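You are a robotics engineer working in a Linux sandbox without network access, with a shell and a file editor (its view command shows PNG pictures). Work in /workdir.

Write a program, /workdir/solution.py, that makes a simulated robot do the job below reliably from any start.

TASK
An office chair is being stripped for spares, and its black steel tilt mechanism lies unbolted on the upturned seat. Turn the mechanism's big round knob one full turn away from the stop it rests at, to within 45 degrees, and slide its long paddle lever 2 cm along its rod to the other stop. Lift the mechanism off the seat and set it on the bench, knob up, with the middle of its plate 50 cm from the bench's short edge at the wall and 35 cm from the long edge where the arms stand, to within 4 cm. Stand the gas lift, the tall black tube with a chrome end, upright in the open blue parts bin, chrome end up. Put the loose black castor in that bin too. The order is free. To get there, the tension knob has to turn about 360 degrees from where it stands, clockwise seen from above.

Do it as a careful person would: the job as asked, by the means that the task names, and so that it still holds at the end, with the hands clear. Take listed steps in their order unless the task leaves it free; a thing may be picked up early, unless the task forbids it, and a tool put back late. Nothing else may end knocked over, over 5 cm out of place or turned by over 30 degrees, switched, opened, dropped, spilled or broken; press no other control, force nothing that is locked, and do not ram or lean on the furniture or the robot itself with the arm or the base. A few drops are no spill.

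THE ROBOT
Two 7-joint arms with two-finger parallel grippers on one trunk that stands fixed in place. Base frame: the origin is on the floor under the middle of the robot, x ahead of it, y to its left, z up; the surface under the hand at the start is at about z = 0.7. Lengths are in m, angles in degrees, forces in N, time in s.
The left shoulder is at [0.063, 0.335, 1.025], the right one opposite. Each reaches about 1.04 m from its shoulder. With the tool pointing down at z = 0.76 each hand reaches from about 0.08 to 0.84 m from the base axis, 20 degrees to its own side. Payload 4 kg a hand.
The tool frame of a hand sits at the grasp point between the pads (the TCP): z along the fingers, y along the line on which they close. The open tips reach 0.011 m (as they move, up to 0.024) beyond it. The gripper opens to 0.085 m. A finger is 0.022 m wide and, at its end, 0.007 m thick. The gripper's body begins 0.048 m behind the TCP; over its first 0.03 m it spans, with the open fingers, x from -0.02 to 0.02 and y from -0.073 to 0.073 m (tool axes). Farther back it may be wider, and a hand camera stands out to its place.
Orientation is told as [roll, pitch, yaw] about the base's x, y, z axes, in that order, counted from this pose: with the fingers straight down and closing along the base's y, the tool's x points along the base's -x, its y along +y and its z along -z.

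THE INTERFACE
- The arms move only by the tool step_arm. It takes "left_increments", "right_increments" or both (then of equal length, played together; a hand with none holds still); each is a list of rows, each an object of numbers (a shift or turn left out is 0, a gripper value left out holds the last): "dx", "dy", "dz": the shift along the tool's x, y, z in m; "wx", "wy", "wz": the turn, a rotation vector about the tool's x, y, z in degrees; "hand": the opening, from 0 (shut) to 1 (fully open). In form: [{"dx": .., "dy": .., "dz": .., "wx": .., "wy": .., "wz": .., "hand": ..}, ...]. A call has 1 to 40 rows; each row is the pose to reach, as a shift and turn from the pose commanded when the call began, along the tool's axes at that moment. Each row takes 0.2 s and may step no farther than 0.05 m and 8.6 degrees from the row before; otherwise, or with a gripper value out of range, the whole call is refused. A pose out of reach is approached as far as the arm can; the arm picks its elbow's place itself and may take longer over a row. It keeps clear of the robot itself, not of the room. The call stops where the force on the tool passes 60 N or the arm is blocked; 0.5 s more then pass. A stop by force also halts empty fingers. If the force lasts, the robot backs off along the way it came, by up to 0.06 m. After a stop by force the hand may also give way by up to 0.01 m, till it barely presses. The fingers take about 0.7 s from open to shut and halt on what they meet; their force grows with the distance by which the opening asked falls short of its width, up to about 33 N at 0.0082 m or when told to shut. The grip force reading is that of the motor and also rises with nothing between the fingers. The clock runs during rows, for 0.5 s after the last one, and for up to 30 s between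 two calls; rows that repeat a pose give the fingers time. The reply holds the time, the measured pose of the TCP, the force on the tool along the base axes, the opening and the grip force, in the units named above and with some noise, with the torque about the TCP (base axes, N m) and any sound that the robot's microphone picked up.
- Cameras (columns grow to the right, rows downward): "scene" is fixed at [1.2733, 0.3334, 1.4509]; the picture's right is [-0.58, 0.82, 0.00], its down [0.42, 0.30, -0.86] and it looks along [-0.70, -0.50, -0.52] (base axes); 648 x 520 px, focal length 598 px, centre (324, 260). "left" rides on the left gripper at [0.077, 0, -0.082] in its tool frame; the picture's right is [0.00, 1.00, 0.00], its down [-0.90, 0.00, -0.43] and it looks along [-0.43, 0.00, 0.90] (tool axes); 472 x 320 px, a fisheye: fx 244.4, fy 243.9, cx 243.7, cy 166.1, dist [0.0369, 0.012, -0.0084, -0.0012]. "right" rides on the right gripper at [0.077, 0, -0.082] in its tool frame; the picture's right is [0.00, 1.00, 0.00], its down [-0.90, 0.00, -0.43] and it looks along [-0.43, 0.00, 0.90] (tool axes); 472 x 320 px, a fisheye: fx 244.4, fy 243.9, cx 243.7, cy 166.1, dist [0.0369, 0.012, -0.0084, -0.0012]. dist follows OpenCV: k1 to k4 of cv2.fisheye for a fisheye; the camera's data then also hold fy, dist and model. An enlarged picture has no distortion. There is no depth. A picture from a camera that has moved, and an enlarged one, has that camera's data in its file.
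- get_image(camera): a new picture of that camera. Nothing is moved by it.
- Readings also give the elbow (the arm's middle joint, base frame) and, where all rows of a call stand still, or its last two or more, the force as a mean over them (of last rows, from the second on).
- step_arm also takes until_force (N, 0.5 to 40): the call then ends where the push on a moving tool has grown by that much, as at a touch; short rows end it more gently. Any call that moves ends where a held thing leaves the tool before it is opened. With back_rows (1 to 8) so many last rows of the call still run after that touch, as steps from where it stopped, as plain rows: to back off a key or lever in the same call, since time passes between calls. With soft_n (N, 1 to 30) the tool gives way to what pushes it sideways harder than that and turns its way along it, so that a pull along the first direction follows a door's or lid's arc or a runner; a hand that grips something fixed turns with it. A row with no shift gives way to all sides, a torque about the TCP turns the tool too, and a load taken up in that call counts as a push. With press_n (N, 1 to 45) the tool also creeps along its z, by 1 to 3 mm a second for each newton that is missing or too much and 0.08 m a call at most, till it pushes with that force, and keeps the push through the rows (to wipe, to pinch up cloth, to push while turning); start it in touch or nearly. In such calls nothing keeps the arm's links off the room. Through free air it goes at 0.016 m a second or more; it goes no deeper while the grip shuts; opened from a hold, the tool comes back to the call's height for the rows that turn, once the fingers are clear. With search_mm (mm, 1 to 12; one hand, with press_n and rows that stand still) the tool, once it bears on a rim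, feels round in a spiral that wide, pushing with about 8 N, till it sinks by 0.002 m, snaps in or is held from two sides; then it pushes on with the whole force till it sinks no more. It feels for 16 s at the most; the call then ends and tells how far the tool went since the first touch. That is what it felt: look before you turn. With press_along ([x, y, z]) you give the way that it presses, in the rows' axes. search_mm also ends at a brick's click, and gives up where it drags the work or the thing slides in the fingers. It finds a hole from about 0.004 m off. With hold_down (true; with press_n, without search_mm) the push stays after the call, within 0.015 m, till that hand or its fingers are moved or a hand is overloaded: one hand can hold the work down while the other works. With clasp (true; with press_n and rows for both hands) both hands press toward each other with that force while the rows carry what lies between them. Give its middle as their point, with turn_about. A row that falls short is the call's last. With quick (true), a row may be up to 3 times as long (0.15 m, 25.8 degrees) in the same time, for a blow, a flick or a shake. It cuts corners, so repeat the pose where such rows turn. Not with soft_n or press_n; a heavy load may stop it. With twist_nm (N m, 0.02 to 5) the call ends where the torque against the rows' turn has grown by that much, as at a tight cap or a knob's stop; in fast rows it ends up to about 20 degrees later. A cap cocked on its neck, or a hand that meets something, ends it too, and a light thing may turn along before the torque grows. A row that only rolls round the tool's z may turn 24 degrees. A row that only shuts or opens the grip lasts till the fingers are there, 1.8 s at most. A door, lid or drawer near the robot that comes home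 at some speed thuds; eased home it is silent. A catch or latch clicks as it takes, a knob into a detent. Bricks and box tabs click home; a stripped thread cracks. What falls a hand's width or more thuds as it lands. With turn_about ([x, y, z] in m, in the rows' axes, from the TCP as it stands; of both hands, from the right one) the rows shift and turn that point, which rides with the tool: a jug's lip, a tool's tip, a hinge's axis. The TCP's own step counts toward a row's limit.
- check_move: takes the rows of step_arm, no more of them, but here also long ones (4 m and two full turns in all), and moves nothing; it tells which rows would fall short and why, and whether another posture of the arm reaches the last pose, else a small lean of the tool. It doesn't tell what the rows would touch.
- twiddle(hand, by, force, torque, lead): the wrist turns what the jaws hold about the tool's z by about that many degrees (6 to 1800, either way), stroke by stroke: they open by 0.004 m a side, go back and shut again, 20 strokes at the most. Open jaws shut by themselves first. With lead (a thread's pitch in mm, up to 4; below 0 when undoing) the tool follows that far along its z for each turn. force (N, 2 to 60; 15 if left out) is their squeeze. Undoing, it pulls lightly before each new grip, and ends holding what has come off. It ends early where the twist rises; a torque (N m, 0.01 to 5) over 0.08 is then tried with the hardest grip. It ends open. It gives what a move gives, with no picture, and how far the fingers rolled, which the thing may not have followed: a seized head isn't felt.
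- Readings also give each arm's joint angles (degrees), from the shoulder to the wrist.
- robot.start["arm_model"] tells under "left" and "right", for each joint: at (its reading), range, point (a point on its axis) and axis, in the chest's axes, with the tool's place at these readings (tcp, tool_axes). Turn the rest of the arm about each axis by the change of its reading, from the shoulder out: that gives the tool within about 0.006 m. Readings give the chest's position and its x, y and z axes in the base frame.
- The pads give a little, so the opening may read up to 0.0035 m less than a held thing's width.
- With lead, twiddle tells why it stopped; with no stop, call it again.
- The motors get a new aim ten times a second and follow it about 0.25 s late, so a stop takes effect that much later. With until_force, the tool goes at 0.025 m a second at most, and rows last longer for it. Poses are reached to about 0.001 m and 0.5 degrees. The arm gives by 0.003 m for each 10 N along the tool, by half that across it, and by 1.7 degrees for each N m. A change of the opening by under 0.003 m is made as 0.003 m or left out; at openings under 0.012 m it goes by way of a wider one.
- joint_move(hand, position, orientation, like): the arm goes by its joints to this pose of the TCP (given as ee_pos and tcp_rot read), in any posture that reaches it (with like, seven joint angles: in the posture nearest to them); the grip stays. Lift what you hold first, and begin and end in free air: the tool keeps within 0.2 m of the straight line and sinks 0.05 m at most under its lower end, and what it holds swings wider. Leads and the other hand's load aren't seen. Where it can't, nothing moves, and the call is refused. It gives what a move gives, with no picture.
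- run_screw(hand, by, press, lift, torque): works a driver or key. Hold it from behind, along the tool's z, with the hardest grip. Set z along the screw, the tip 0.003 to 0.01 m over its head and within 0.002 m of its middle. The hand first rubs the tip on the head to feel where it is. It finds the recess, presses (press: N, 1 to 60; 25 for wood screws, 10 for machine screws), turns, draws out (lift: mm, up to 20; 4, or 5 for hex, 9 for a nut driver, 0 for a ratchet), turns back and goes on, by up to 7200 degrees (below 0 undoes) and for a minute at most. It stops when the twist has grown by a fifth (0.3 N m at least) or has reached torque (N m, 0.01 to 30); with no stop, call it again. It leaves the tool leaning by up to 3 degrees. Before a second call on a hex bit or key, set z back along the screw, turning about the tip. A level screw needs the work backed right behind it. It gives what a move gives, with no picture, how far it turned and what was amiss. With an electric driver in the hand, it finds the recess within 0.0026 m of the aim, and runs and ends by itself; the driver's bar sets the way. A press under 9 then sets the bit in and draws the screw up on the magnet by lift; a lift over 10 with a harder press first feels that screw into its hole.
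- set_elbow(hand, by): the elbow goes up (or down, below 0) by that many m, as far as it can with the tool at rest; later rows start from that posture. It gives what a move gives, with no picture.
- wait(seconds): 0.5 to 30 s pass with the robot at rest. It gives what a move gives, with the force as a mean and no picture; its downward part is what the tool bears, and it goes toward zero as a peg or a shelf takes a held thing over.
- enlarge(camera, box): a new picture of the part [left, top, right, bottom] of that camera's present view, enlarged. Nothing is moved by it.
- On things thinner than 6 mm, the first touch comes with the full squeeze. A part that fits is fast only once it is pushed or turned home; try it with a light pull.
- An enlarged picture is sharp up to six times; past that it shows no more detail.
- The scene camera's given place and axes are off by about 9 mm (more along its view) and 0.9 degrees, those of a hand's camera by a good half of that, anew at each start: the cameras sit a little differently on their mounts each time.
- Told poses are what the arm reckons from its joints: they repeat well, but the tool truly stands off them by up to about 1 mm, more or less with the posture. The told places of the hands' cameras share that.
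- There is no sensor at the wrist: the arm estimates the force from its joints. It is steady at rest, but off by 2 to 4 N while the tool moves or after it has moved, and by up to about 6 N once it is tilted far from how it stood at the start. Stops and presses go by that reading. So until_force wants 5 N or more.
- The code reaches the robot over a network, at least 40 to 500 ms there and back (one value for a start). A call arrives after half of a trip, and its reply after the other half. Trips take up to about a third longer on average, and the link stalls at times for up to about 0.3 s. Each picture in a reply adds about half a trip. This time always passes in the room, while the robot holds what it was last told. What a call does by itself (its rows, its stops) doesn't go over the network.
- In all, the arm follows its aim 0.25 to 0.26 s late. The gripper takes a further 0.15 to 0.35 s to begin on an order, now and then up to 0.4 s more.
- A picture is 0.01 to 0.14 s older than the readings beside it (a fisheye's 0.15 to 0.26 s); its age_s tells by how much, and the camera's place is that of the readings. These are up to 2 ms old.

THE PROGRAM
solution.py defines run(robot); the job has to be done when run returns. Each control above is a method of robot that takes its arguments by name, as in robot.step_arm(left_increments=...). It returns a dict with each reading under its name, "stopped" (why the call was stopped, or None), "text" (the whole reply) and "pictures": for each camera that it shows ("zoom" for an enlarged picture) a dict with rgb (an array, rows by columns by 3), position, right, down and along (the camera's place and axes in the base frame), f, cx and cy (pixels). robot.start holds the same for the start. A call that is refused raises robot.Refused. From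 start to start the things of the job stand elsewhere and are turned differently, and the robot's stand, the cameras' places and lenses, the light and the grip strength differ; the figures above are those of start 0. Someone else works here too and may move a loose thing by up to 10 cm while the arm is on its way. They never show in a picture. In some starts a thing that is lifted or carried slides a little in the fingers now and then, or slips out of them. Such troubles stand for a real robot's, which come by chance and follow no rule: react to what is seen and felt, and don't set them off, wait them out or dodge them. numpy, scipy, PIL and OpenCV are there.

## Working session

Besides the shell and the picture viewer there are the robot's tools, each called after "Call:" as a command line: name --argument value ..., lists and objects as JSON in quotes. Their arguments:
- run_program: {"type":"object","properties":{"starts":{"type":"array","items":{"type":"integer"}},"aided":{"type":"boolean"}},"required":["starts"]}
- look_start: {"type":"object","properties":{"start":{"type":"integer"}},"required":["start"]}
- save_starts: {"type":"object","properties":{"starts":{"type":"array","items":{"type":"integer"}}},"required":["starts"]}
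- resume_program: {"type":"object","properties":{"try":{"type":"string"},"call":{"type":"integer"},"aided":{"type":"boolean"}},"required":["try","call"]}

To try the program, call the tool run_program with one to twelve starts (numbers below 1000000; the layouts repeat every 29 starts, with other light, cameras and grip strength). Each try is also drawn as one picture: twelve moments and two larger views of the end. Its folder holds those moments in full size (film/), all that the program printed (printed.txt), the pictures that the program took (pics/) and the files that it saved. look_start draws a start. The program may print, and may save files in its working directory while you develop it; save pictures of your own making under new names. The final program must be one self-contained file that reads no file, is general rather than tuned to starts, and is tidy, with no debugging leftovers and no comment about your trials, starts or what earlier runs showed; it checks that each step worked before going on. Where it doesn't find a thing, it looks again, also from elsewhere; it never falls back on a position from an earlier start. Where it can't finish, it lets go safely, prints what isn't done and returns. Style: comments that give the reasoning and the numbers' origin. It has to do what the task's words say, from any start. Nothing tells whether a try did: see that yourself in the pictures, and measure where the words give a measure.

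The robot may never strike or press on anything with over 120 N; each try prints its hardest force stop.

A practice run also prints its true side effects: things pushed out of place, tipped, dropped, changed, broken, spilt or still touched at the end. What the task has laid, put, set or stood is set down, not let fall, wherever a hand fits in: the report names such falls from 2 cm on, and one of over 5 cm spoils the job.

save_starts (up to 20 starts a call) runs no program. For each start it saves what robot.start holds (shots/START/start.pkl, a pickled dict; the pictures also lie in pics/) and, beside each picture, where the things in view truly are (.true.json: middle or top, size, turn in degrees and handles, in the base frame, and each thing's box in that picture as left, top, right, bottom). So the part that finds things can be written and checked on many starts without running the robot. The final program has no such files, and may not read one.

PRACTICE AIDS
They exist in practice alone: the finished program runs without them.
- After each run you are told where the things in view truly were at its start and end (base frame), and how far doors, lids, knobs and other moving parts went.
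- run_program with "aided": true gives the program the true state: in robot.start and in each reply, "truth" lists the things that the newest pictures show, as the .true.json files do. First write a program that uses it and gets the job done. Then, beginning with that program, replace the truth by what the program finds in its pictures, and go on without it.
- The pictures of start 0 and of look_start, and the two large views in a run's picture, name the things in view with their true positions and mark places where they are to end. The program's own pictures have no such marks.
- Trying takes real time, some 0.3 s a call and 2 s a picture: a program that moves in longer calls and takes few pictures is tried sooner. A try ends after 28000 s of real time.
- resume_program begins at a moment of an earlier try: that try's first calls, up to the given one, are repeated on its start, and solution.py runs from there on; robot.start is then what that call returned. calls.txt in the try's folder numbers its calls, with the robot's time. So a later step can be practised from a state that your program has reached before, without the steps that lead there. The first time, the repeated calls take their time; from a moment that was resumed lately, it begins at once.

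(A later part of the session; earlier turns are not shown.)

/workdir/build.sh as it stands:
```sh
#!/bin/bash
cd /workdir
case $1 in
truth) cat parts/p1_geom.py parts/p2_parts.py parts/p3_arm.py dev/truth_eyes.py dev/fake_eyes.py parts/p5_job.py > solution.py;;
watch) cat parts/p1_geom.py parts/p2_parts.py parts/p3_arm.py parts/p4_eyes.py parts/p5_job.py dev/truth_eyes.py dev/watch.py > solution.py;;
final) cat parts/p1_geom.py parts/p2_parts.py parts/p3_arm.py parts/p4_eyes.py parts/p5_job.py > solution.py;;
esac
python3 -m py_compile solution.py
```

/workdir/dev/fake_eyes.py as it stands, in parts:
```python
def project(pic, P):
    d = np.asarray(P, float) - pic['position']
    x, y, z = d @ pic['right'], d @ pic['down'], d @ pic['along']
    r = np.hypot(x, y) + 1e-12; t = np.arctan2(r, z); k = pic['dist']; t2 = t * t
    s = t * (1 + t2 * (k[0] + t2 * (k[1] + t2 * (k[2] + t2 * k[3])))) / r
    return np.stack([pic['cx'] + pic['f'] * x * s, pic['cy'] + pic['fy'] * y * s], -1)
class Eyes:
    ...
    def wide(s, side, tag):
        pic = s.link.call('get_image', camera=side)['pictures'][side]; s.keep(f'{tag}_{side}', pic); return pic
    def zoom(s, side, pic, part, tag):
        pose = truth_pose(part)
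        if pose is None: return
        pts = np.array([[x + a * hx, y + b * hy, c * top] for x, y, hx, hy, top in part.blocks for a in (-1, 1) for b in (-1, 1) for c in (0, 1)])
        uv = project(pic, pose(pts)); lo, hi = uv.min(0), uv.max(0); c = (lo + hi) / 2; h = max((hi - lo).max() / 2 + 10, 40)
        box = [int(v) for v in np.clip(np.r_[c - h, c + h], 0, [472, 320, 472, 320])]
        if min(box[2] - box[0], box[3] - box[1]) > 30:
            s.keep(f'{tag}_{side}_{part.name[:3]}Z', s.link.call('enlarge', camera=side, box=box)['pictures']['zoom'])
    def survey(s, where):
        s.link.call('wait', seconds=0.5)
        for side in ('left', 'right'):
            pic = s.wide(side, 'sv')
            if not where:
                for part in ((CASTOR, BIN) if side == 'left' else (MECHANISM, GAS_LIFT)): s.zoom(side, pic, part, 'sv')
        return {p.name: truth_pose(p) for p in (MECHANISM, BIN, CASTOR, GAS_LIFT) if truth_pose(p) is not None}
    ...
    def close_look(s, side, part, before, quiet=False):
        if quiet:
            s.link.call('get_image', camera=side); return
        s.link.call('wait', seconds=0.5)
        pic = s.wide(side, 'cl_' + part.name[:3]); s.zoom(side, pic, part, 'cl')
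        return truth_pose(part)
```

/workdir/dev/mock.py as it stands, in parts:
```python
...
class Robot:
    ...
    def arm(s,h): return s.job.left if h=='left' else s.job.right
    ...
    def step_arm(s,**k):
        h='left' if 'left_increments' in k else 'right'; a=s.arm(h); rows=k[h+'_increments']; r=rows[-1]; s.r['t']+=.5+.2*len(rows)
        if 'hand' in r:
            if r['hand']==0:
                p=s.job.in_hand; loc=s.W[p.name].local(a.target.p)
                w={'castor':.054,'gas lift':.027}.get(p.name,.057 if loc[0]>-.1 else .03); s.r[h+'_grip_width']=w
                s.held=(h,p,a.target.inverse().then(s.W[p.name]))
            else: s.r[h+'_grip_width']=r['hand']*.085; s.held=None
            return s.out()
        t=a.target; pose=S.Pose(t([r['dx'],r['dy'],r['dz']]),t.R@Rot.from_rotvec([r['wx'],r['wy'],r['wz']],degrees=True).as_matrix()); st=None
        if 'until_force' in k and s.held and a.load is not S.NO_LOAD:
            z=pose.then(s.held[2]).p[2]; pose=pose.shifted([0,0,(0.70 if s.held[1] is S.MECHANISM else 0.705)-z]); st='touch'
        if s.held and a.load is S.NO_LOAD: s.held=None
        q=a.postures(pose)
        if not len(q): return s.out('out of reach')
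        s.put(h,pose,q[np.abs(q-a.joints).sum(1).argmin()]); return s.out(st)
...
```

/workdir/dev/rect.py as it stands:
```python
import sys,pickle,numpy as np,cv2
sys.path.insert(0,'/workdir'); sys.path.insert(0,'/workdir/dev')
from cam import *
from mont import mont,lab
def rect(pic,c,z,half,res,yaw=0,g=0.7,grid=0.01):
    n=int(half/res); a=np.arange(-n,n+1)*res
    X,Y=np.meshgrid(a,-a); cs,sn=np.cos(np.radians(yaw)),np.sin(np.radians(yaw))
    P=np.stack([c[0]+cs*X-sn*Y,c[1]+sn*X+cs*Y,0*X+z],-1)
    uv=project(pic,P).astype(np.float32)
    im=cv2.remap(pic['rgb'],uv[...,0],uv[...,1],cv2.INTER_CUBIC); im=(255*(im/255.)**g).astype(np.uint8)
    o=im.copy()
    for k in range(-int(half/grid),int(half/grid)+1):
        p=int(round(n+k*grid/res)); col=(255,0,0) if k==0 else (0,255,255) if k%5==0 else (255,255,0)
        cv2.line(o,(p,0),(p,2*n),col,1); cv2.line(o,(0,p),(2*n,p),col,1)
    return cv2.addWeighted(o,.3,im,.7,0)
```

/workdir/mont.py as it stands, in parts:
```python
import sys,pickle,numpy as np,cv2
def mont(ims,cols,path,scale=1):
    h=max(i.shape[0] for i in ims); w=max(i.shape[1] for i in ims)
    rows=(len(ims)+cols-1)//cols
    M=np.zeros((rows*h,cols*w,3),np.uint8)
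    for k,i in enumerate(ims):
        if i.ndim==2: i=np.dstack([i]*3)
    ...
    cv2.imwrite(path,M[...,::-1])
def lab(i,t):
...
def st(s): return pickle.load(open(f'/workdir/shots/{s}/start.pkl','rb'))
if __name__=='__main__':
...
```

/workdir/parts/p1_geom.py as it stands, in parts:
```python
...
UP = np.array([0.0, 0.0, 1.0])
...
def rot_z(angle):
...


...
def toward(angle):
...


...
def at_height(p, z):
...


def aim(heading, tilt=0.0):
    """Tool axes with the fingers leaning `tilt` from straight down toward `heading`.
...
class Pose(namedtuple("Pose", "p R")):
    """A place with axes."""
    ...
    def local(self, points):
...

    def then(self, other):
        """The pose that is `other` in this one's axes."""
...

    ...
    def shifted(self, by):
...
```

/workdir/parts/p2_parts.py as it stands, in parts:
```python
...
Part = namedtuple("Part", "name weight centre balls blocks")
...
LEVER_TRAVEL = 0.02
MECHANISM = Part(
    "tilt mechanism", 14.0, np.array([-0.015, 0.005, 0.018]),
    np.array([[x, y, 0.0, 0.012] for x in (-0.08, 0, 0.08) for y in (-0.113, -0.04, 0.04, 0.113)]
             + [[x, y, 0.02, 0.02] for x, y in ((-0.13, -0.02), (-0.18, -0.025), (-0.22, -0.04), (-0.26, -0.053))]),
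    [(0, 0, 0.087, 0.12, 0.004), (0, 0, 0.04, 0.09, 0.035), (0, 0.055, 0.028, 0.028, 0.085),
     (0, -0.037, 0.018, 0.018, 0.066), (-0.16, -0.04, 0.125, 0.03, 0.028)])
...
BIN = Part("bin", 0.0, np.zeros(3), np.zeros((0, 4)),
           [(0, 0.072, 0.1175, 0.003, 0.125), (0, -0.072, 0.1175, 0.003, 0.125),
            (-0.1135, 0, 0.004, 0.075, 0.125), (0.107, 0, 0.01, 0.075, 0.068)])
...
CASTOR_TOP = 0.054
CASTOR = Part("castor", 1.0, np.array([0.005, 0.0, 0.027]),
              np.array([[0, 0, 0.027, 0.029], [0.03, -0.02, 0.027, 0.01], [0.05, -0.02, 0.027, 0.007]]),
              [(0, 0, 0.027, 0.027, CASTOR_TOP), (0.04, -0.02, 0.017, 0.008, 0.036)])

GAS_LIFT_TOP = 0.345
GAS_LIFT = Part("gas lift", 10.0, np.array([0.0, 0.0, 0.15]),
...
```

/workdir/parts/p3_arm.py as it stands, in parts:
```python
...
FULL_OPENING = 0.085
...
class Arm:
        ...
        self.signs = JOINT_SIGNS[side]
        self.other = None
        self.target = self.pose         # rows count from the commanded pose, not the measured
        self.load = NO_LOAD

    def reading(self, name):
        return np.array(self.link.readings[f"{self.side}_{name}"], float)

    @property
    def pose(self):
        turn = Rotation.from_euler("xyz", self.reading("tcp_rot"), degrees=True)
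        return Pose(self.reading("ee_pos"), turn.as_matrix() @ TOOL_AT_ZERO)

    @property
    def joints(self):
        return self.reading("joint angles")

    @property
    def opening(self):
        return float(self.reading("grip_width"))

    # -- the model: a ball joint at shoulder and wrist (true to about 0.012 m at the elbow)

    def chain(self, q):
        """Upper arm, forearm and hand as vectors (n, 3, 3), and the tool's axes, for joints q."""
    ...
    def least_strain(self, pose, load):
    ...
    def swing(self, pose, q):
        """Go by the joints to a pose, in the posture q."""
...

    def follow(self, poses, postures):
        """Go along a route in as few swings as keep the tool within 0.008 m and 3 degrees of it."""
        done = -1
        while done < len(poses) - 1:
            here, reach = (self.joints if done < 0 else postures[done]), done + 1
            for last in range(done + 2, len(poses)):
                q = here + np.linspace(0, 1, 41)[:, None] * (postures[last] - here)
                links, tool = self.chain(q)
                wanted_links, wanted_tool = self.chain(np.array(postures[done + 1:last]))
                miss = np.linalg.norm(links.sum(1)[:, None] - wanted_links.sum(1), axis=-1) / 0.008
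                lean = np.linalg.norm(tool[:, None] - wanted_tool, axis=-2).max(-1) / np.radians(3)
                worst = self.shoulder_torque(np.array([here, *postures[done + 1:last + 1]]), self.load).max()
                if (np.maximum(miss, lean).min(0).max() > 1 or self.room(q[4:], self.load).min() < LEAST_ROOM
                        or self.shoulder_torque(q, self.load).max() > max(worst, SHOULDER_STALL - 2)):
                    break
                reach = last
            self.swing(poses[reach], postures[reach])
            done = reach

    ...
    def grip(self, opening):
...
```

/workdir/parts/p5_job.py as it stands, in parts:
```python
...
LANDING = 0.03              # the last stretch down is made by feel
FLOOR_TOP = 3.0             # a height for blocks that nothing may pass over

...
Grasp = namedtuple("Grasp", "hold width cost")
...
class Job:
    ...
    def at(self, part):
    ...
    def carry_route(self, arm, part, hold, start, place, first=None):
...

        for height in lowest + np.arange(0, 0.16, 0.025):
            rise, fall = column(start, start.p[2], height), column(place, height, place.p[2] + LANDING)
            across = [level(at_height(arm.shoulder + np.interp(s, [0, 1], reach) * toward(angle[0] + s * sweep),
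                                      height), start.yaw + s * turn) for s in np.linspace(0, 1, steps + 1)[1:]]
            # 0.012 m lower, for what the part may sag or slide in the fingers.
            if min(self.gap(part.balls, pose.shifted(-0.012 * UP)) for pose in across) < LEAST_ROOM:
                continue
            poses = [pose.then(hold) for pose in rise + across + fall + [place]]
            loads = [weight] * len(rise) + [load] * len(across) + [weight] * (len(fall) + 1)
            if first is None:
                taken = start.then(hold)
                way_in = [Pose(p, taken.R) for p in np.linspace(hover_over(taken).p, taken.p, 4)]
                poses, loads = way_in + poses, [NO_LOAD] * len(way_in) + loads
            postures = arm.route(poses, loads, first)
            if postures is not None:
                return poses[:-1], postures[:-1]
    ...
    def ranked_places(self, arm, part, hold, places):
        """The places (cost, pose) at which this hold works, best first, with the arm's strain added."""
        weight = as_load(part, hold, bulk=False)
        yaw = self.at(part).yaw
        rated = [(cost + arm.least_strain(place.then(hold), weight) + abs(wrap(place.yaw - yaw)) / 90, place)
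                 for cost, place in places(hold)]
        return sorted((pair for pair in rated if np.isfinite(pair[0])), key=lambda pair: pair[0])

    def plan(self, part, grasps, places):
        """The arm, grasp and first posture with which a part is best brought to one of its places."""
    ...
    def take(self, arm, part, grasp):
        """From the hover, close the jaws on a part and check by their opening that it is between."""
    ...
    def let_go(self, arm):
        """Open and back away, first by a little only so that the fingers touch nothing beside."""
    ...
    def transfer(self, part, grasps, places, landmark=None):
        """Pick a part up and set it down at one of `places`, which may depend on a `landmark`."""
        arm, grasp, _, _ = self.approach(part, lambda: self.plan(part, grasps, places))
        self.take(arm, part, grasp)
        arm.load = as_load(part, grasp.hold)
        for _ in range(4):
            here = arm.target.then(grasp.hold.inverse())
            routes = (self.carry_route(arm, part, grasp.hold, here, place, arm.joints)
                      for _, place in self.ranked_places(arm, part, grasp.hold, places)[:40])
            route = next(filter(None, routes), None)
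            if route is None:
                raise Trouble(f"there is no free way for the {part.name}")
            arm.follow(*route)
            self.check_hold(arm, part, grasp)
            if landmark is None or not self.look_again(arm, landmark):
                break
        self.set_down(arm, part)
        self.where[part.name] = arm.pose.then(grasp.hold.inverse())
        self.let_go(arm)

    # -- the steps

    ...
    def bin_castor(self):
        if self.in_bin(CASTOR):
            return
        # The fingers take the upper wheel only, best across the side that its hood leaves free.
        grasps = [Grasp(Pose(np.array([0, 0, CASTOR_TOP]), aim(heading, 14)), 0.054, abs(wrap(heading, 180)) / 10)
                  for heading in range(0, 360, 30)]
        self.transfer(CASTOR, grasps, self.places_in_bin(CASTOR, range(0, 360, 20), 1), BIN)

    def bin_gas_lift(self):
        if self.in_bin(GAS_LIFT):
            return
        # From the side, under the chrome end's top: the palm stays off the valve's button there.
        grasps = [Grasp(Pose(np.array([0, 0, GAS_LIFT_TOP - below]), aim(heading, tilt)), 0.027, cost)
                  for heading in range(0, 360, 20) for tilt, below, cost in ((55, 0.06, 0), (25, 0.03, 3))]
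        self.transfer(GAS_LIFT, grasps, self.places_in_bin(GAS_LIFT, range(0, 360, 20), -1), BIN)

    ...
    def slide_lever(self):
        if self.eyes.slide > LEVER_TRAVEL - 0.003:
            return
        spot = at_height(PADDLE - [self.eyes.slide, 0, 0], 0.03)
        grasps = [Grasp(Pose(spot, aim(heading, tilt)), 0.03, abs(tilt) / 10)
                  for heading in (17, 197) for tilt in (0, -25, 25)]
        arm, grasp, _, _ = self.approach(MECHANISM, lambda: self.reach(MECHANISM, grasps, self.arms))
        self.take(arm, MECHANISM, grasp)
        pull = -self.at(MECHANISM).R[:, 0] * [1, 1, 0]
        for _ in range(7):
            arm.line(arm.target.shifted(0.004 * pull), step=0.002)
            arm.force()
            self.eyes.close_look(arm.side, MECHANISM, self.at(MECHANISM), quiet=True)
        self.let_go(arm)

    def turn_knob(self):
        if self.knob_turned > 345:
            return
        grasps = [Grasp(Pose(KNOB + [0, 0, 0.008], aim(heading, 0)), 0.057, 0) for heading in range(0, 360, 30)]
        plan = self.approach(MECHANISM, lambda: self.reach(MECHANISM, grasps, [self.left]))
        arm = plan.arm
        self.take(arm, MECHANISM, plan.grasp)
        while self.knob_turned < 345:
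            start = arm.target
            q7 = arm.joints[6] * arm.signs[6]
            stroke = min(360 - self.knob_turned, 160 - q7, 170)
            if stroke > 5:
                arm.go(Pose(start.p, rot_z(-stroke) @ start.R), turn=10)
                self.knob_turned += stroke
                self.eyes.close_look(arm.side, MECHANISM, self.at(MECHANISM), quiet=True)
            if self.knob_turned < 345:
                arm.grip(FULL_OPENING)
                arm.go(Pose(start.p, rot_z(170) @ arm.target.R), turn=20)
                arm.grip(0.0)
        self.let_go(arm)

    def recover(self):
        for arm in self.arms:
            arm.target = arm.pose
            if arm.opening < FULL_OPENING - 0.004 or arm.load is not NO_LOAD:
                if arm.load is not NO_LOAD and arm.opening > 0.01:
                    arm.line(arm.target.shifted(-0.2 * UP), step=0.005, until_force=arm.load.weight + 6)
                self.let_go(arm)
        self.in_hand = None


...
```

View /tmp/m.png

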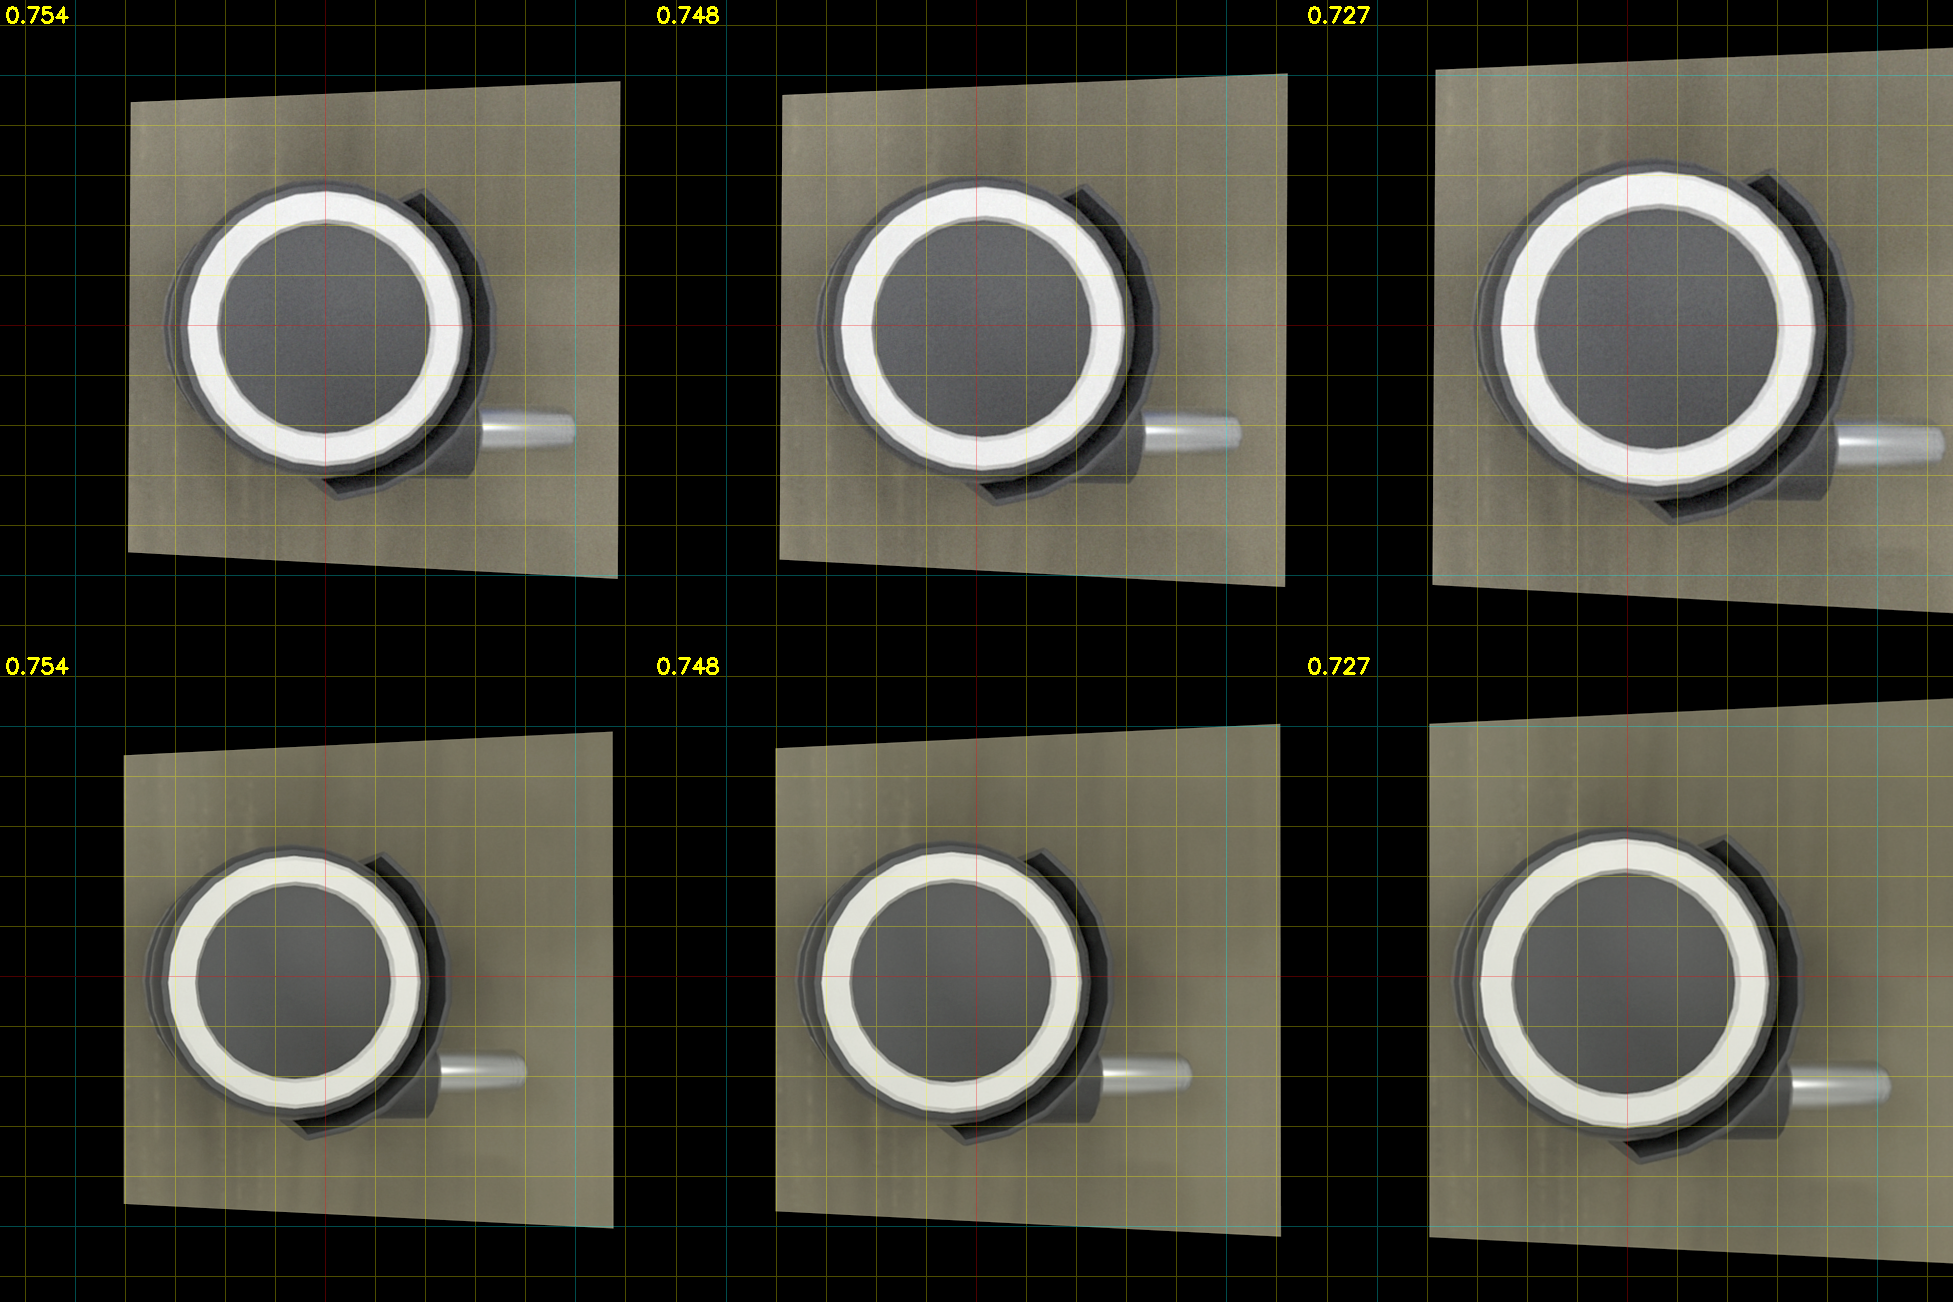

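```bash
cd /workdir; python3 - <<'E'
import sys; sys.path.insert(0,'dev')
from rect import *
from mont import st
from scipy.spatial.transform import Rotation as Rot
ims=[]
for s,h in ((0,'left'),(0,'right'),(1,'left'),(1,'right'),(2,'left'),(15,'right'),(18,'left'),(7,'right')):
    d=st(s); pic=d['pictures'][h]; R=Rot.from_euler('xyz',d[h+'_tcp_rot'],degrees=True).as_matrix()@np.diag([-1,1,-1.]); p=np.array(d[h+'_ee_pos'])
    print(s,h,((pic['position']-p)@R).round(4),(pic['along']@R).round(3),(pic['right']@R).round(3),pic['f'],pic['cx'],pic['cy'],pic['dist'])
    im=(255*(pic['rgb']/255.)**.55).astype(np.uint8)[170:320,40:440]; im=cv2.resize(im,None,fx=2.5,fy=2.5,interpolation=cv2.INTER_CUBIC)
    for sg in (-1,1):
        for poly in ([[.011,.0425,-.0265],[.011,.0425,.011],[-.011,.0425,.011],[-.011,.0425,-.0265]],[[.011,.0425,.011],[.011,.0495,.011],[.011,.0495,-.0265]]):
            uv=(project(pic,(np.array(poly)*[1,sg,1])@R.T+p)-[40,170]+.5)*2.5-.5
            cv2.polylines(im,[(uv*16).astype(np.int32)],False,(255,0,0),1,cv2.LINE_AA,4)
    ims.append(lab(im,f'{s}{h}'))
mont(ims,2,'/tmp/m.png')
E
```

```text
0 left [ 0.077   0.0004 -0.0813] [-0.43  -0.001  0.903] [-0.001  1.     0.   ] 244.4 243.7 166.1 [ 0.0369  0.012  -0.0084 -0.0012]
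0 right [ 0.0783  0.     -0.0819] [-0.429 -0.001  0.903] [-0.001  1.     0.001] 244.4 243.7 166.1 [ 0.0369  0.012  -0.0084 -0.0012]
1 left [ 0.0768 -0.0007 -0.0811] [-0.43  -0.     0.903] [0. 1. 0.] 244.4 243.7 166.1 [ 0.0369  0.012  -0.0084 -0.0012]
1 right [ 0.0757  0.0002 -0.0815] [-0.429  0.001  0.903] [ 0.001  1.    -0.   ] 244.4 243.7 166.1 [ 0.0369  0.012  -0.0084 -0.0012]
2 left [ 0.0771 -0.0003 -0.0814] [-0.432 -0.002  0.902] [-0.002  1.     0.001] 244.4 243.7 166.1 [ 0.0369  0.012  -0.0084 -0.0012]
15 right [ 0.0763 -0.0014 -0.0818] [-0.432  0.     0.902] [ 0.  1. -0.] 244.4 243.7 166.1 [ 0.0369  0.012  -0.0084 -0.0012]
18 left [ 0.0773  0.0002 -0.0814] [-0.431 -0.001  0.902] [0.    1.    0.001] 244.4 243.7 166.1 [ 0.0369  0.012  -0.0084 -0.0012]
7 right [ 0.078   0.0001 -0.0817] [-0.43   0.     0.903] [-0.001  1.    -0.001] 244.4 243.7 166.1 [ 0.0369  0.012  -0.0084 -0.0012]
```

View /tmp/m.png

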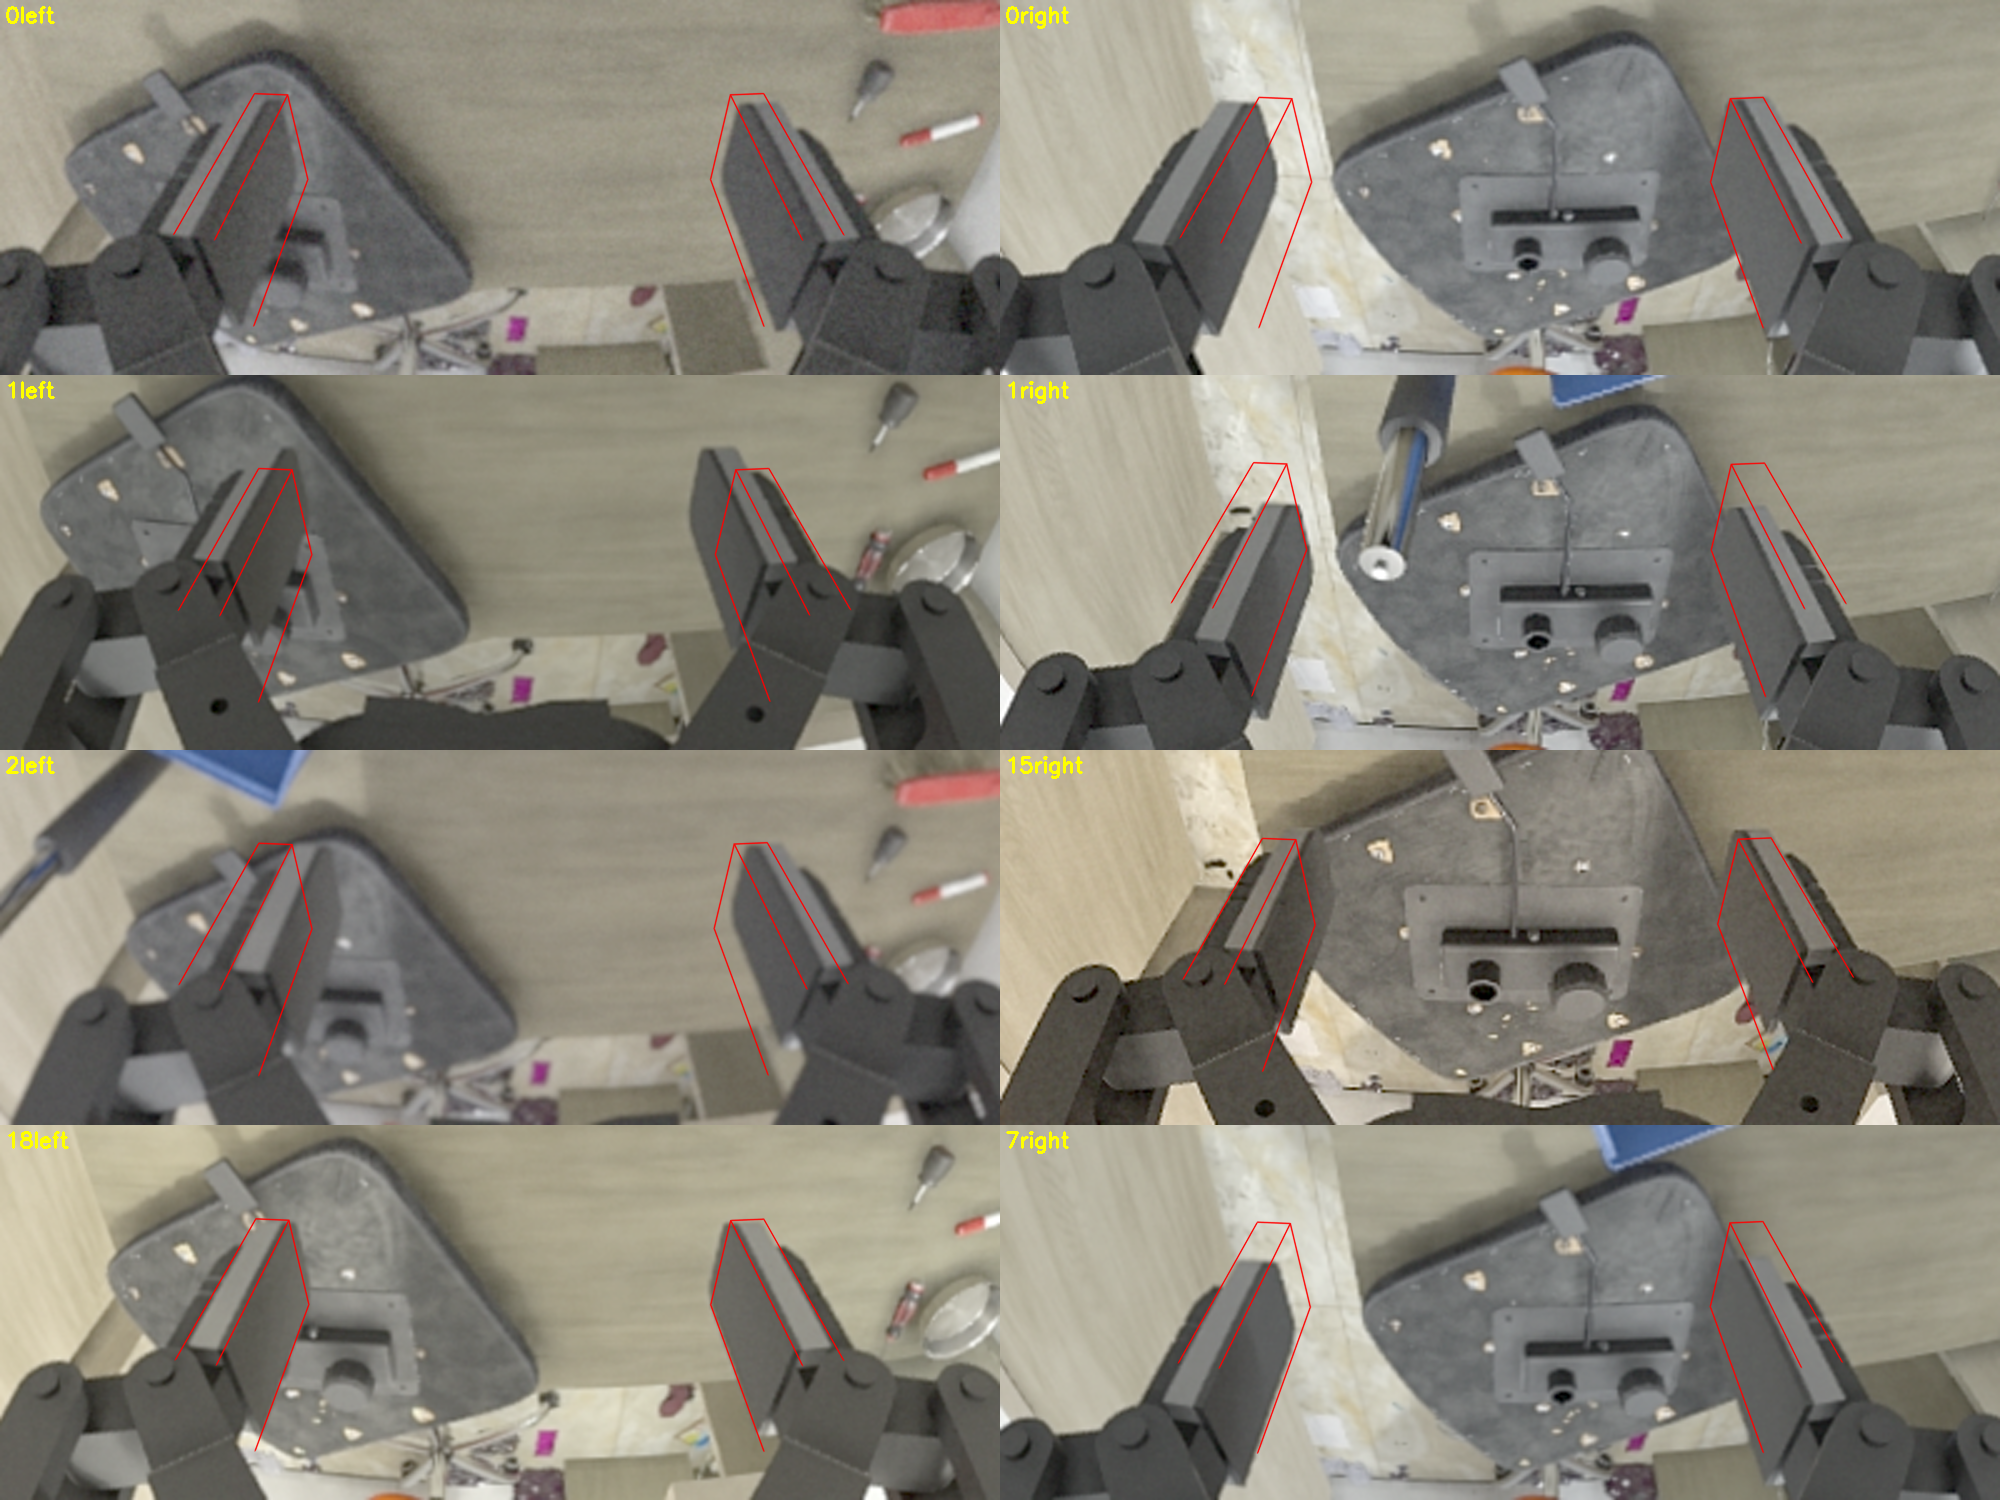

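```bash
cd /workdir; python3 - <<'E'
s=open('/workdir/parts/p5_job.py').read()
old=s[s.index("        # The fingers take the upper wheel only"):s.index("        self.transfer(CASTOR")]
new='''        # Best across hood and wheel, beside the stem; else across the wheel, past the hood's ends.
        grasps = [Grasp(Pose(at_height(shift * toward(line), CASTOR_TOP - 0.008), aim(line + side, 14)), width, cost)
                  for line, shift, width, cost in ((20, 0.003, 0.061, 0), (35, 0.003, 0.061, 1), (75, 0.0, 0.058, 3))
                  for side in (90, -90)]
'''
s=s.replace(old,new)
s=s.replace("arm.least_strain(place.then(hold), weight) + abs(","arm.least_strain(place.shifted(ALMOST).then(hold), weight) + abs(")
s=s.replace("rise + across + fall + [place]]","rise + across + fall + [place.shifted(ALMOST)]]")
s=s.replace("FLOOR_TOP = 3.0 ","ALMOST = 0.01 * UP          # ... so that a hand need only be clear this far above its place\nFLOOR_TOP = 3.0 ")
old=s[s.index("        arm = plan.arm\n        self.take(arm, MECHANISM, plan.grasp)"):s.index("    def recover")]
new='''        arm = plan.arm
        arm.roll(-90 - arm.wrist_roll)
        spot = self.at(MECHANISM).local(arm.target.R.T + self.at(MECHANISM).p).T
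        self.take(arm, MECHANISM, plan.grasp._replace(hold=Pose(plan.grasp.hold.p, spot)))
        while True:
            stroke = min(360 - self.knob_turned, 180)
            arm.roll(stroke)
            self.knob_turned += stroke
            self.eyes.close_look(arm.side, MECHANISM, self.at(MECHANISM), quiet=True)
            if self.knob_turned > 345:
                break
            arm.grip(FULL_OPENING)
            arm.roll(-stroke)
            arm.grip(0.0)
        self.let_go(arm)

'''
s=s.replace(old,new)
old=s[s.index("        for _ in range(7):\n            arm.line(arm.target.shifted(0.004"):s.index("        self.let_go(arm)\n\n    def turn_knob")]
s=s.replace(old,'''        arm.line(arm.target.shifted((LEVER_TRAVEL - self.eyes.slide + 0.006) * pull), step=0.003)
''')
s=s.replace("aim(heading, tilt)), 0.03, abs(tilt) / 10)\n                  for heading in (17, 197)","aim(heading, tilt)), 0.036, abs(tilt) / 10)\n                  for heading in (22, 202)")
open('/workdir/parts/p5_job.py','w').write(s)
s=open('/workdir/parts/p3_arm.py').read()
s=s.replace('''    def follow(self''','''    @property
    def wrist_roll(self):
        return self.joints[6] * self.signs[6]

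    def roll(self, angle):
        """Turn the last joint alone; above 0 is clockwise, looking along the fingers."""
        self.swing(Pose(self.target.p, self.target.R @ rot_z(angle)), self.joints + np.eye(7)[6] * self.signs * angle)

    def follow(self''')
open('/workdir/parts/p3_arm.py','w').write(s)
s=open('/workdir/parts/p2_parts.py').read()
old=s[s.index("CASTOR = Part("):s.index("GAS_LIFT_TOP")]
s=s.replace(old,'''CASTOR = Part("castor", 1.0, np.array([0.005, 0.0, 0.027]),
              np.array([[0.003, 0, 0.027, 0.032], [0.026, -0.022, 0.027, 0.011], [0.05, -0.022, 0.027, 0.007]]),
              [(0.003, -0.003, 0.029, 0.029, CASTOR_TOP), (0.04, -0.022, 0.016, 0.008, 0.036)])

''')
open('/workdir/parts/p2_parts.py','w').write(s)
s=open('/workdir/dev/fake_eyes.py').read()
s=s.replace("""        pic = s.wide(side, 'cl_' + part.name[:3]); s.zoom(side, pic, part, 'cl')
""","""        if part is BIN: s.wide('left' if side == 'right' else 'right', 'cl_bin2')
        pic = s.wide(side, 'cl_' + part.name[:3])
""")
s=s.replace("""            if not where:
""","""            if not where or s.k > 30:
""")
open('/workdir/dev/fake_eyes.py','w').write(s)
s=open('/workdir/dev/mock.py').read()
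s=s.replace("'castor':.054","'castor':.06").replace("else .03)","else .036)")
open('/workdir/dev/mock.py','w').write(s)
E
./build.sh truth; (python3 dev/mock.py 2 6 15 9 > /tmp/a.txt 2>&1 & python3 dev/mock.py 13 18 24 26 > /tmp/b.txt 2>&1; wait); cat /tmp/a.txt /tmp/b.txt | cut -c1-250
```

```text
START 2
    castor left head -55 tilt 14 place (array([ 0.438, -0.141,  0.705]), 132) | zmax 0.906 torque 24.2 room 0.026 t 7 cpu 3.3
    tilt mechanism right head -10 tilt 75 place (array([0.596, 0.289, 0.7  ]), 60) | zmax 0.873 torque 35.9 room 0.035 t 12    tilt mechanism left head 43 tilt 0 place (array([0.648, 0.35 , 0.7  ]), 60) | zmax 0.794 torque 30.3 room 0.081 t 3 cpu 1.9
    tilt mechanism right head -98 tilt 0 place None  cpu 0.1
    tilt mechanism left head -150 tilt 0 place None  cpu 0.2
    gas lift right head -20 tilt 55 place (array([ 0.485, -0.18 ,  0.705]), -8) | zmax 1.145 torque 17.5 room 0.067 t 12 cpu 3.4
   sim t 180
START 6
    castor left head -70 tilt 14 place (array([ 0.38 , -0.069,  0.705]), -110) | zmax 0.856 torque 20.8 room 0.029 t 10 cpu 2.4
    tilt mechanism right head -10 tilt 75 place (array([0.548, 0.3  , 0.7  ]), 30) | zmax 0.923 torque 35.6 room 0.011 t 10 cpu 1.1
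    tilt mechanism right head -128 tilt 0 place None  cpu 0.1
    tilt mechanism left head -150 tilt 0 place None  cpu 0.2
    gas lift right head 80 tilt 55 place (array([ 0.38 , -0.144,  0.705]), 10) | zmax 1.145 torque 10.1 room 0.084 t 8 cpu 4.0
   sim t 151
START 15
    castor right head 110 tilt 14 place (array([ 0.38 , -0.018,  0.705]), 179) | zmax 0.906 torque 23.3 room 0.034 t 7 cpu 2.8
    tilt mechanism left head -17 tilt 75 place (array([0.548, 0.35 , 0.7  ]), -15)   TROUBLE move_mechanism there is no free way for the tilt mechanism
 cpu 0.9
  TROUBLE slide_lever no hand can get at the tilt mechanism
 cpu 0.4
  TROUBLE turn_knob no hand can get at the tilt mechanism
 cpu 0.0
    gas lift left head -60 tilt 55 place (array([ 0.441, -0.009,  0.705]), -1) | zmax 1.145 torque 19.0 room 0.014 t 14 cpu 3.7
   sim t 87
START 9
    castor right head 110 tilt 14 place (array([ 0.285, -0.274,  0.705]), -109) | zmax 0.906 torque 21.8 room 0.034 t 10 cpu 3.1
    tilt mechanism right head -17 tilt 55 place (array([0.548, 0.3  , 0.7  ]), 75) | zmax 0.873 torque 33.3 room 0.038 t 11 cpu 1.1
    tilt mechanism left head -83 tilt 0 place None  cpu 0.2
    tilt mechanism left head -165 tilt 0 place None  cpu 0.2
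    gas lift right head -60 tilt 55 place (array([ 0.295, -0.214,  0.705]), 11) | zmax 1.145 torque 16.2 room 0.076 t 8 cpu 3.6
   sim t 149
START 13
    castor left head -70 tilt 14 place (array([0.349, 0.012, 0.705]), -171) | zmax 0.906 torque 16.5 room 0.034 t 11 cpu 1.8
    tilt mechanism right head -10 tilt 75 place (array([0.598, 0.4  , 0.7  ]), 60) | zmax 0.873 torque 36.9 room 0.019 t 14 cpu 1.0
    tilt mechanism right head -98 tilt 0 place None  cpu 0.1
    tilt mechanism left head -150 tilt 0 place None  cpu 0.2
    gas lift right head 60 tilt 55 place (array([0.407, 0.031, 0.705]), 9) | zmax 1.145 torque 17.2 room 0.066 t 11 cpu 3.8
   sim t 162
START 18
    castor left head -70 tilt 14 place (array([0.279, 0.009, 0.705]), -128) | zmax 0.906 torque 15.0 room 0.034 t 13 cpu 3.4
    tilt mechanism left head -17 tilt 75 place (array([0.548, 0.4  , 0.7  ]), 0) | zmax 0.873 torque 35.0 room 0.050 t 17 cpu 1.1
    tilt mechanism left head -158 tilt 25 place None  cpu 0.0
    tilt mechanism left head -120 tilt 0 place None  cpu 0.2
    gas lift left head -100 tilt 55 place (array([0.309, 0.062, 0.705]), -8) | zmax 1.120 torque 19.8 room 0.068 t 10 cpu 3.1
   sim t 150
START 24
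    castor left head -70 tilt 14 place (array([ 0.44 , -0.011,  0.705]), 141) | zmax 0.906 torque 20.9 room 0.029 t 8 cpu 1.4
    tilt mechanism right head -10 tilt 75 place (array([0.511, 0.24 , 0.7  ]), 0) | zmax 0.923 torque 37.1 room 0.012 t 19    tilt mechanism left head -17 tilt 0 place (array([0.598, 0.35 , 0.7  ]), 0) | zmax 0.794 torque 29.6 room 0.081 t 3 cpu 1.9
    tilt mechanism left head -158 tilt 0 place None  cpu 0.1
    tilt mechanism left head -150 tilt 0 place None  cpu 0.2
    gas lift right head 80 tilt 55 place (array([0.369, 0.014, 0.705]), 1) | zmax 1.145 torque 16.6 room 0.065 t 10 cpu 3.7
   sim t 176
START 26
    castor left head -70 tilt 14 place (array([ 0.298, -0.026,  0.705]), -123) | zmax 0.906 torque 16.7 room 0.034 t 12 cpu 3.3
    tilt mechanism left head -17 tilt 75 place (array([0.548, 0.4  , 0.7  ]), 0) | zmax 0.873 torque 34.9 room 0.050 t 17 cpu 1.1
    tilt mechanism left head -158 tilt 25 place None  cpu 0.0
    tilt mechanism left head -120 tilt 0 place None  cpu 0.2
    gas lift right head 100 tilt 55 place (array([0.323, 0.03 , 0.705]), -3) | zmax 1.145 torque 19.5 room 0.079 t 11 cpu 3.1
   sim t 149
```

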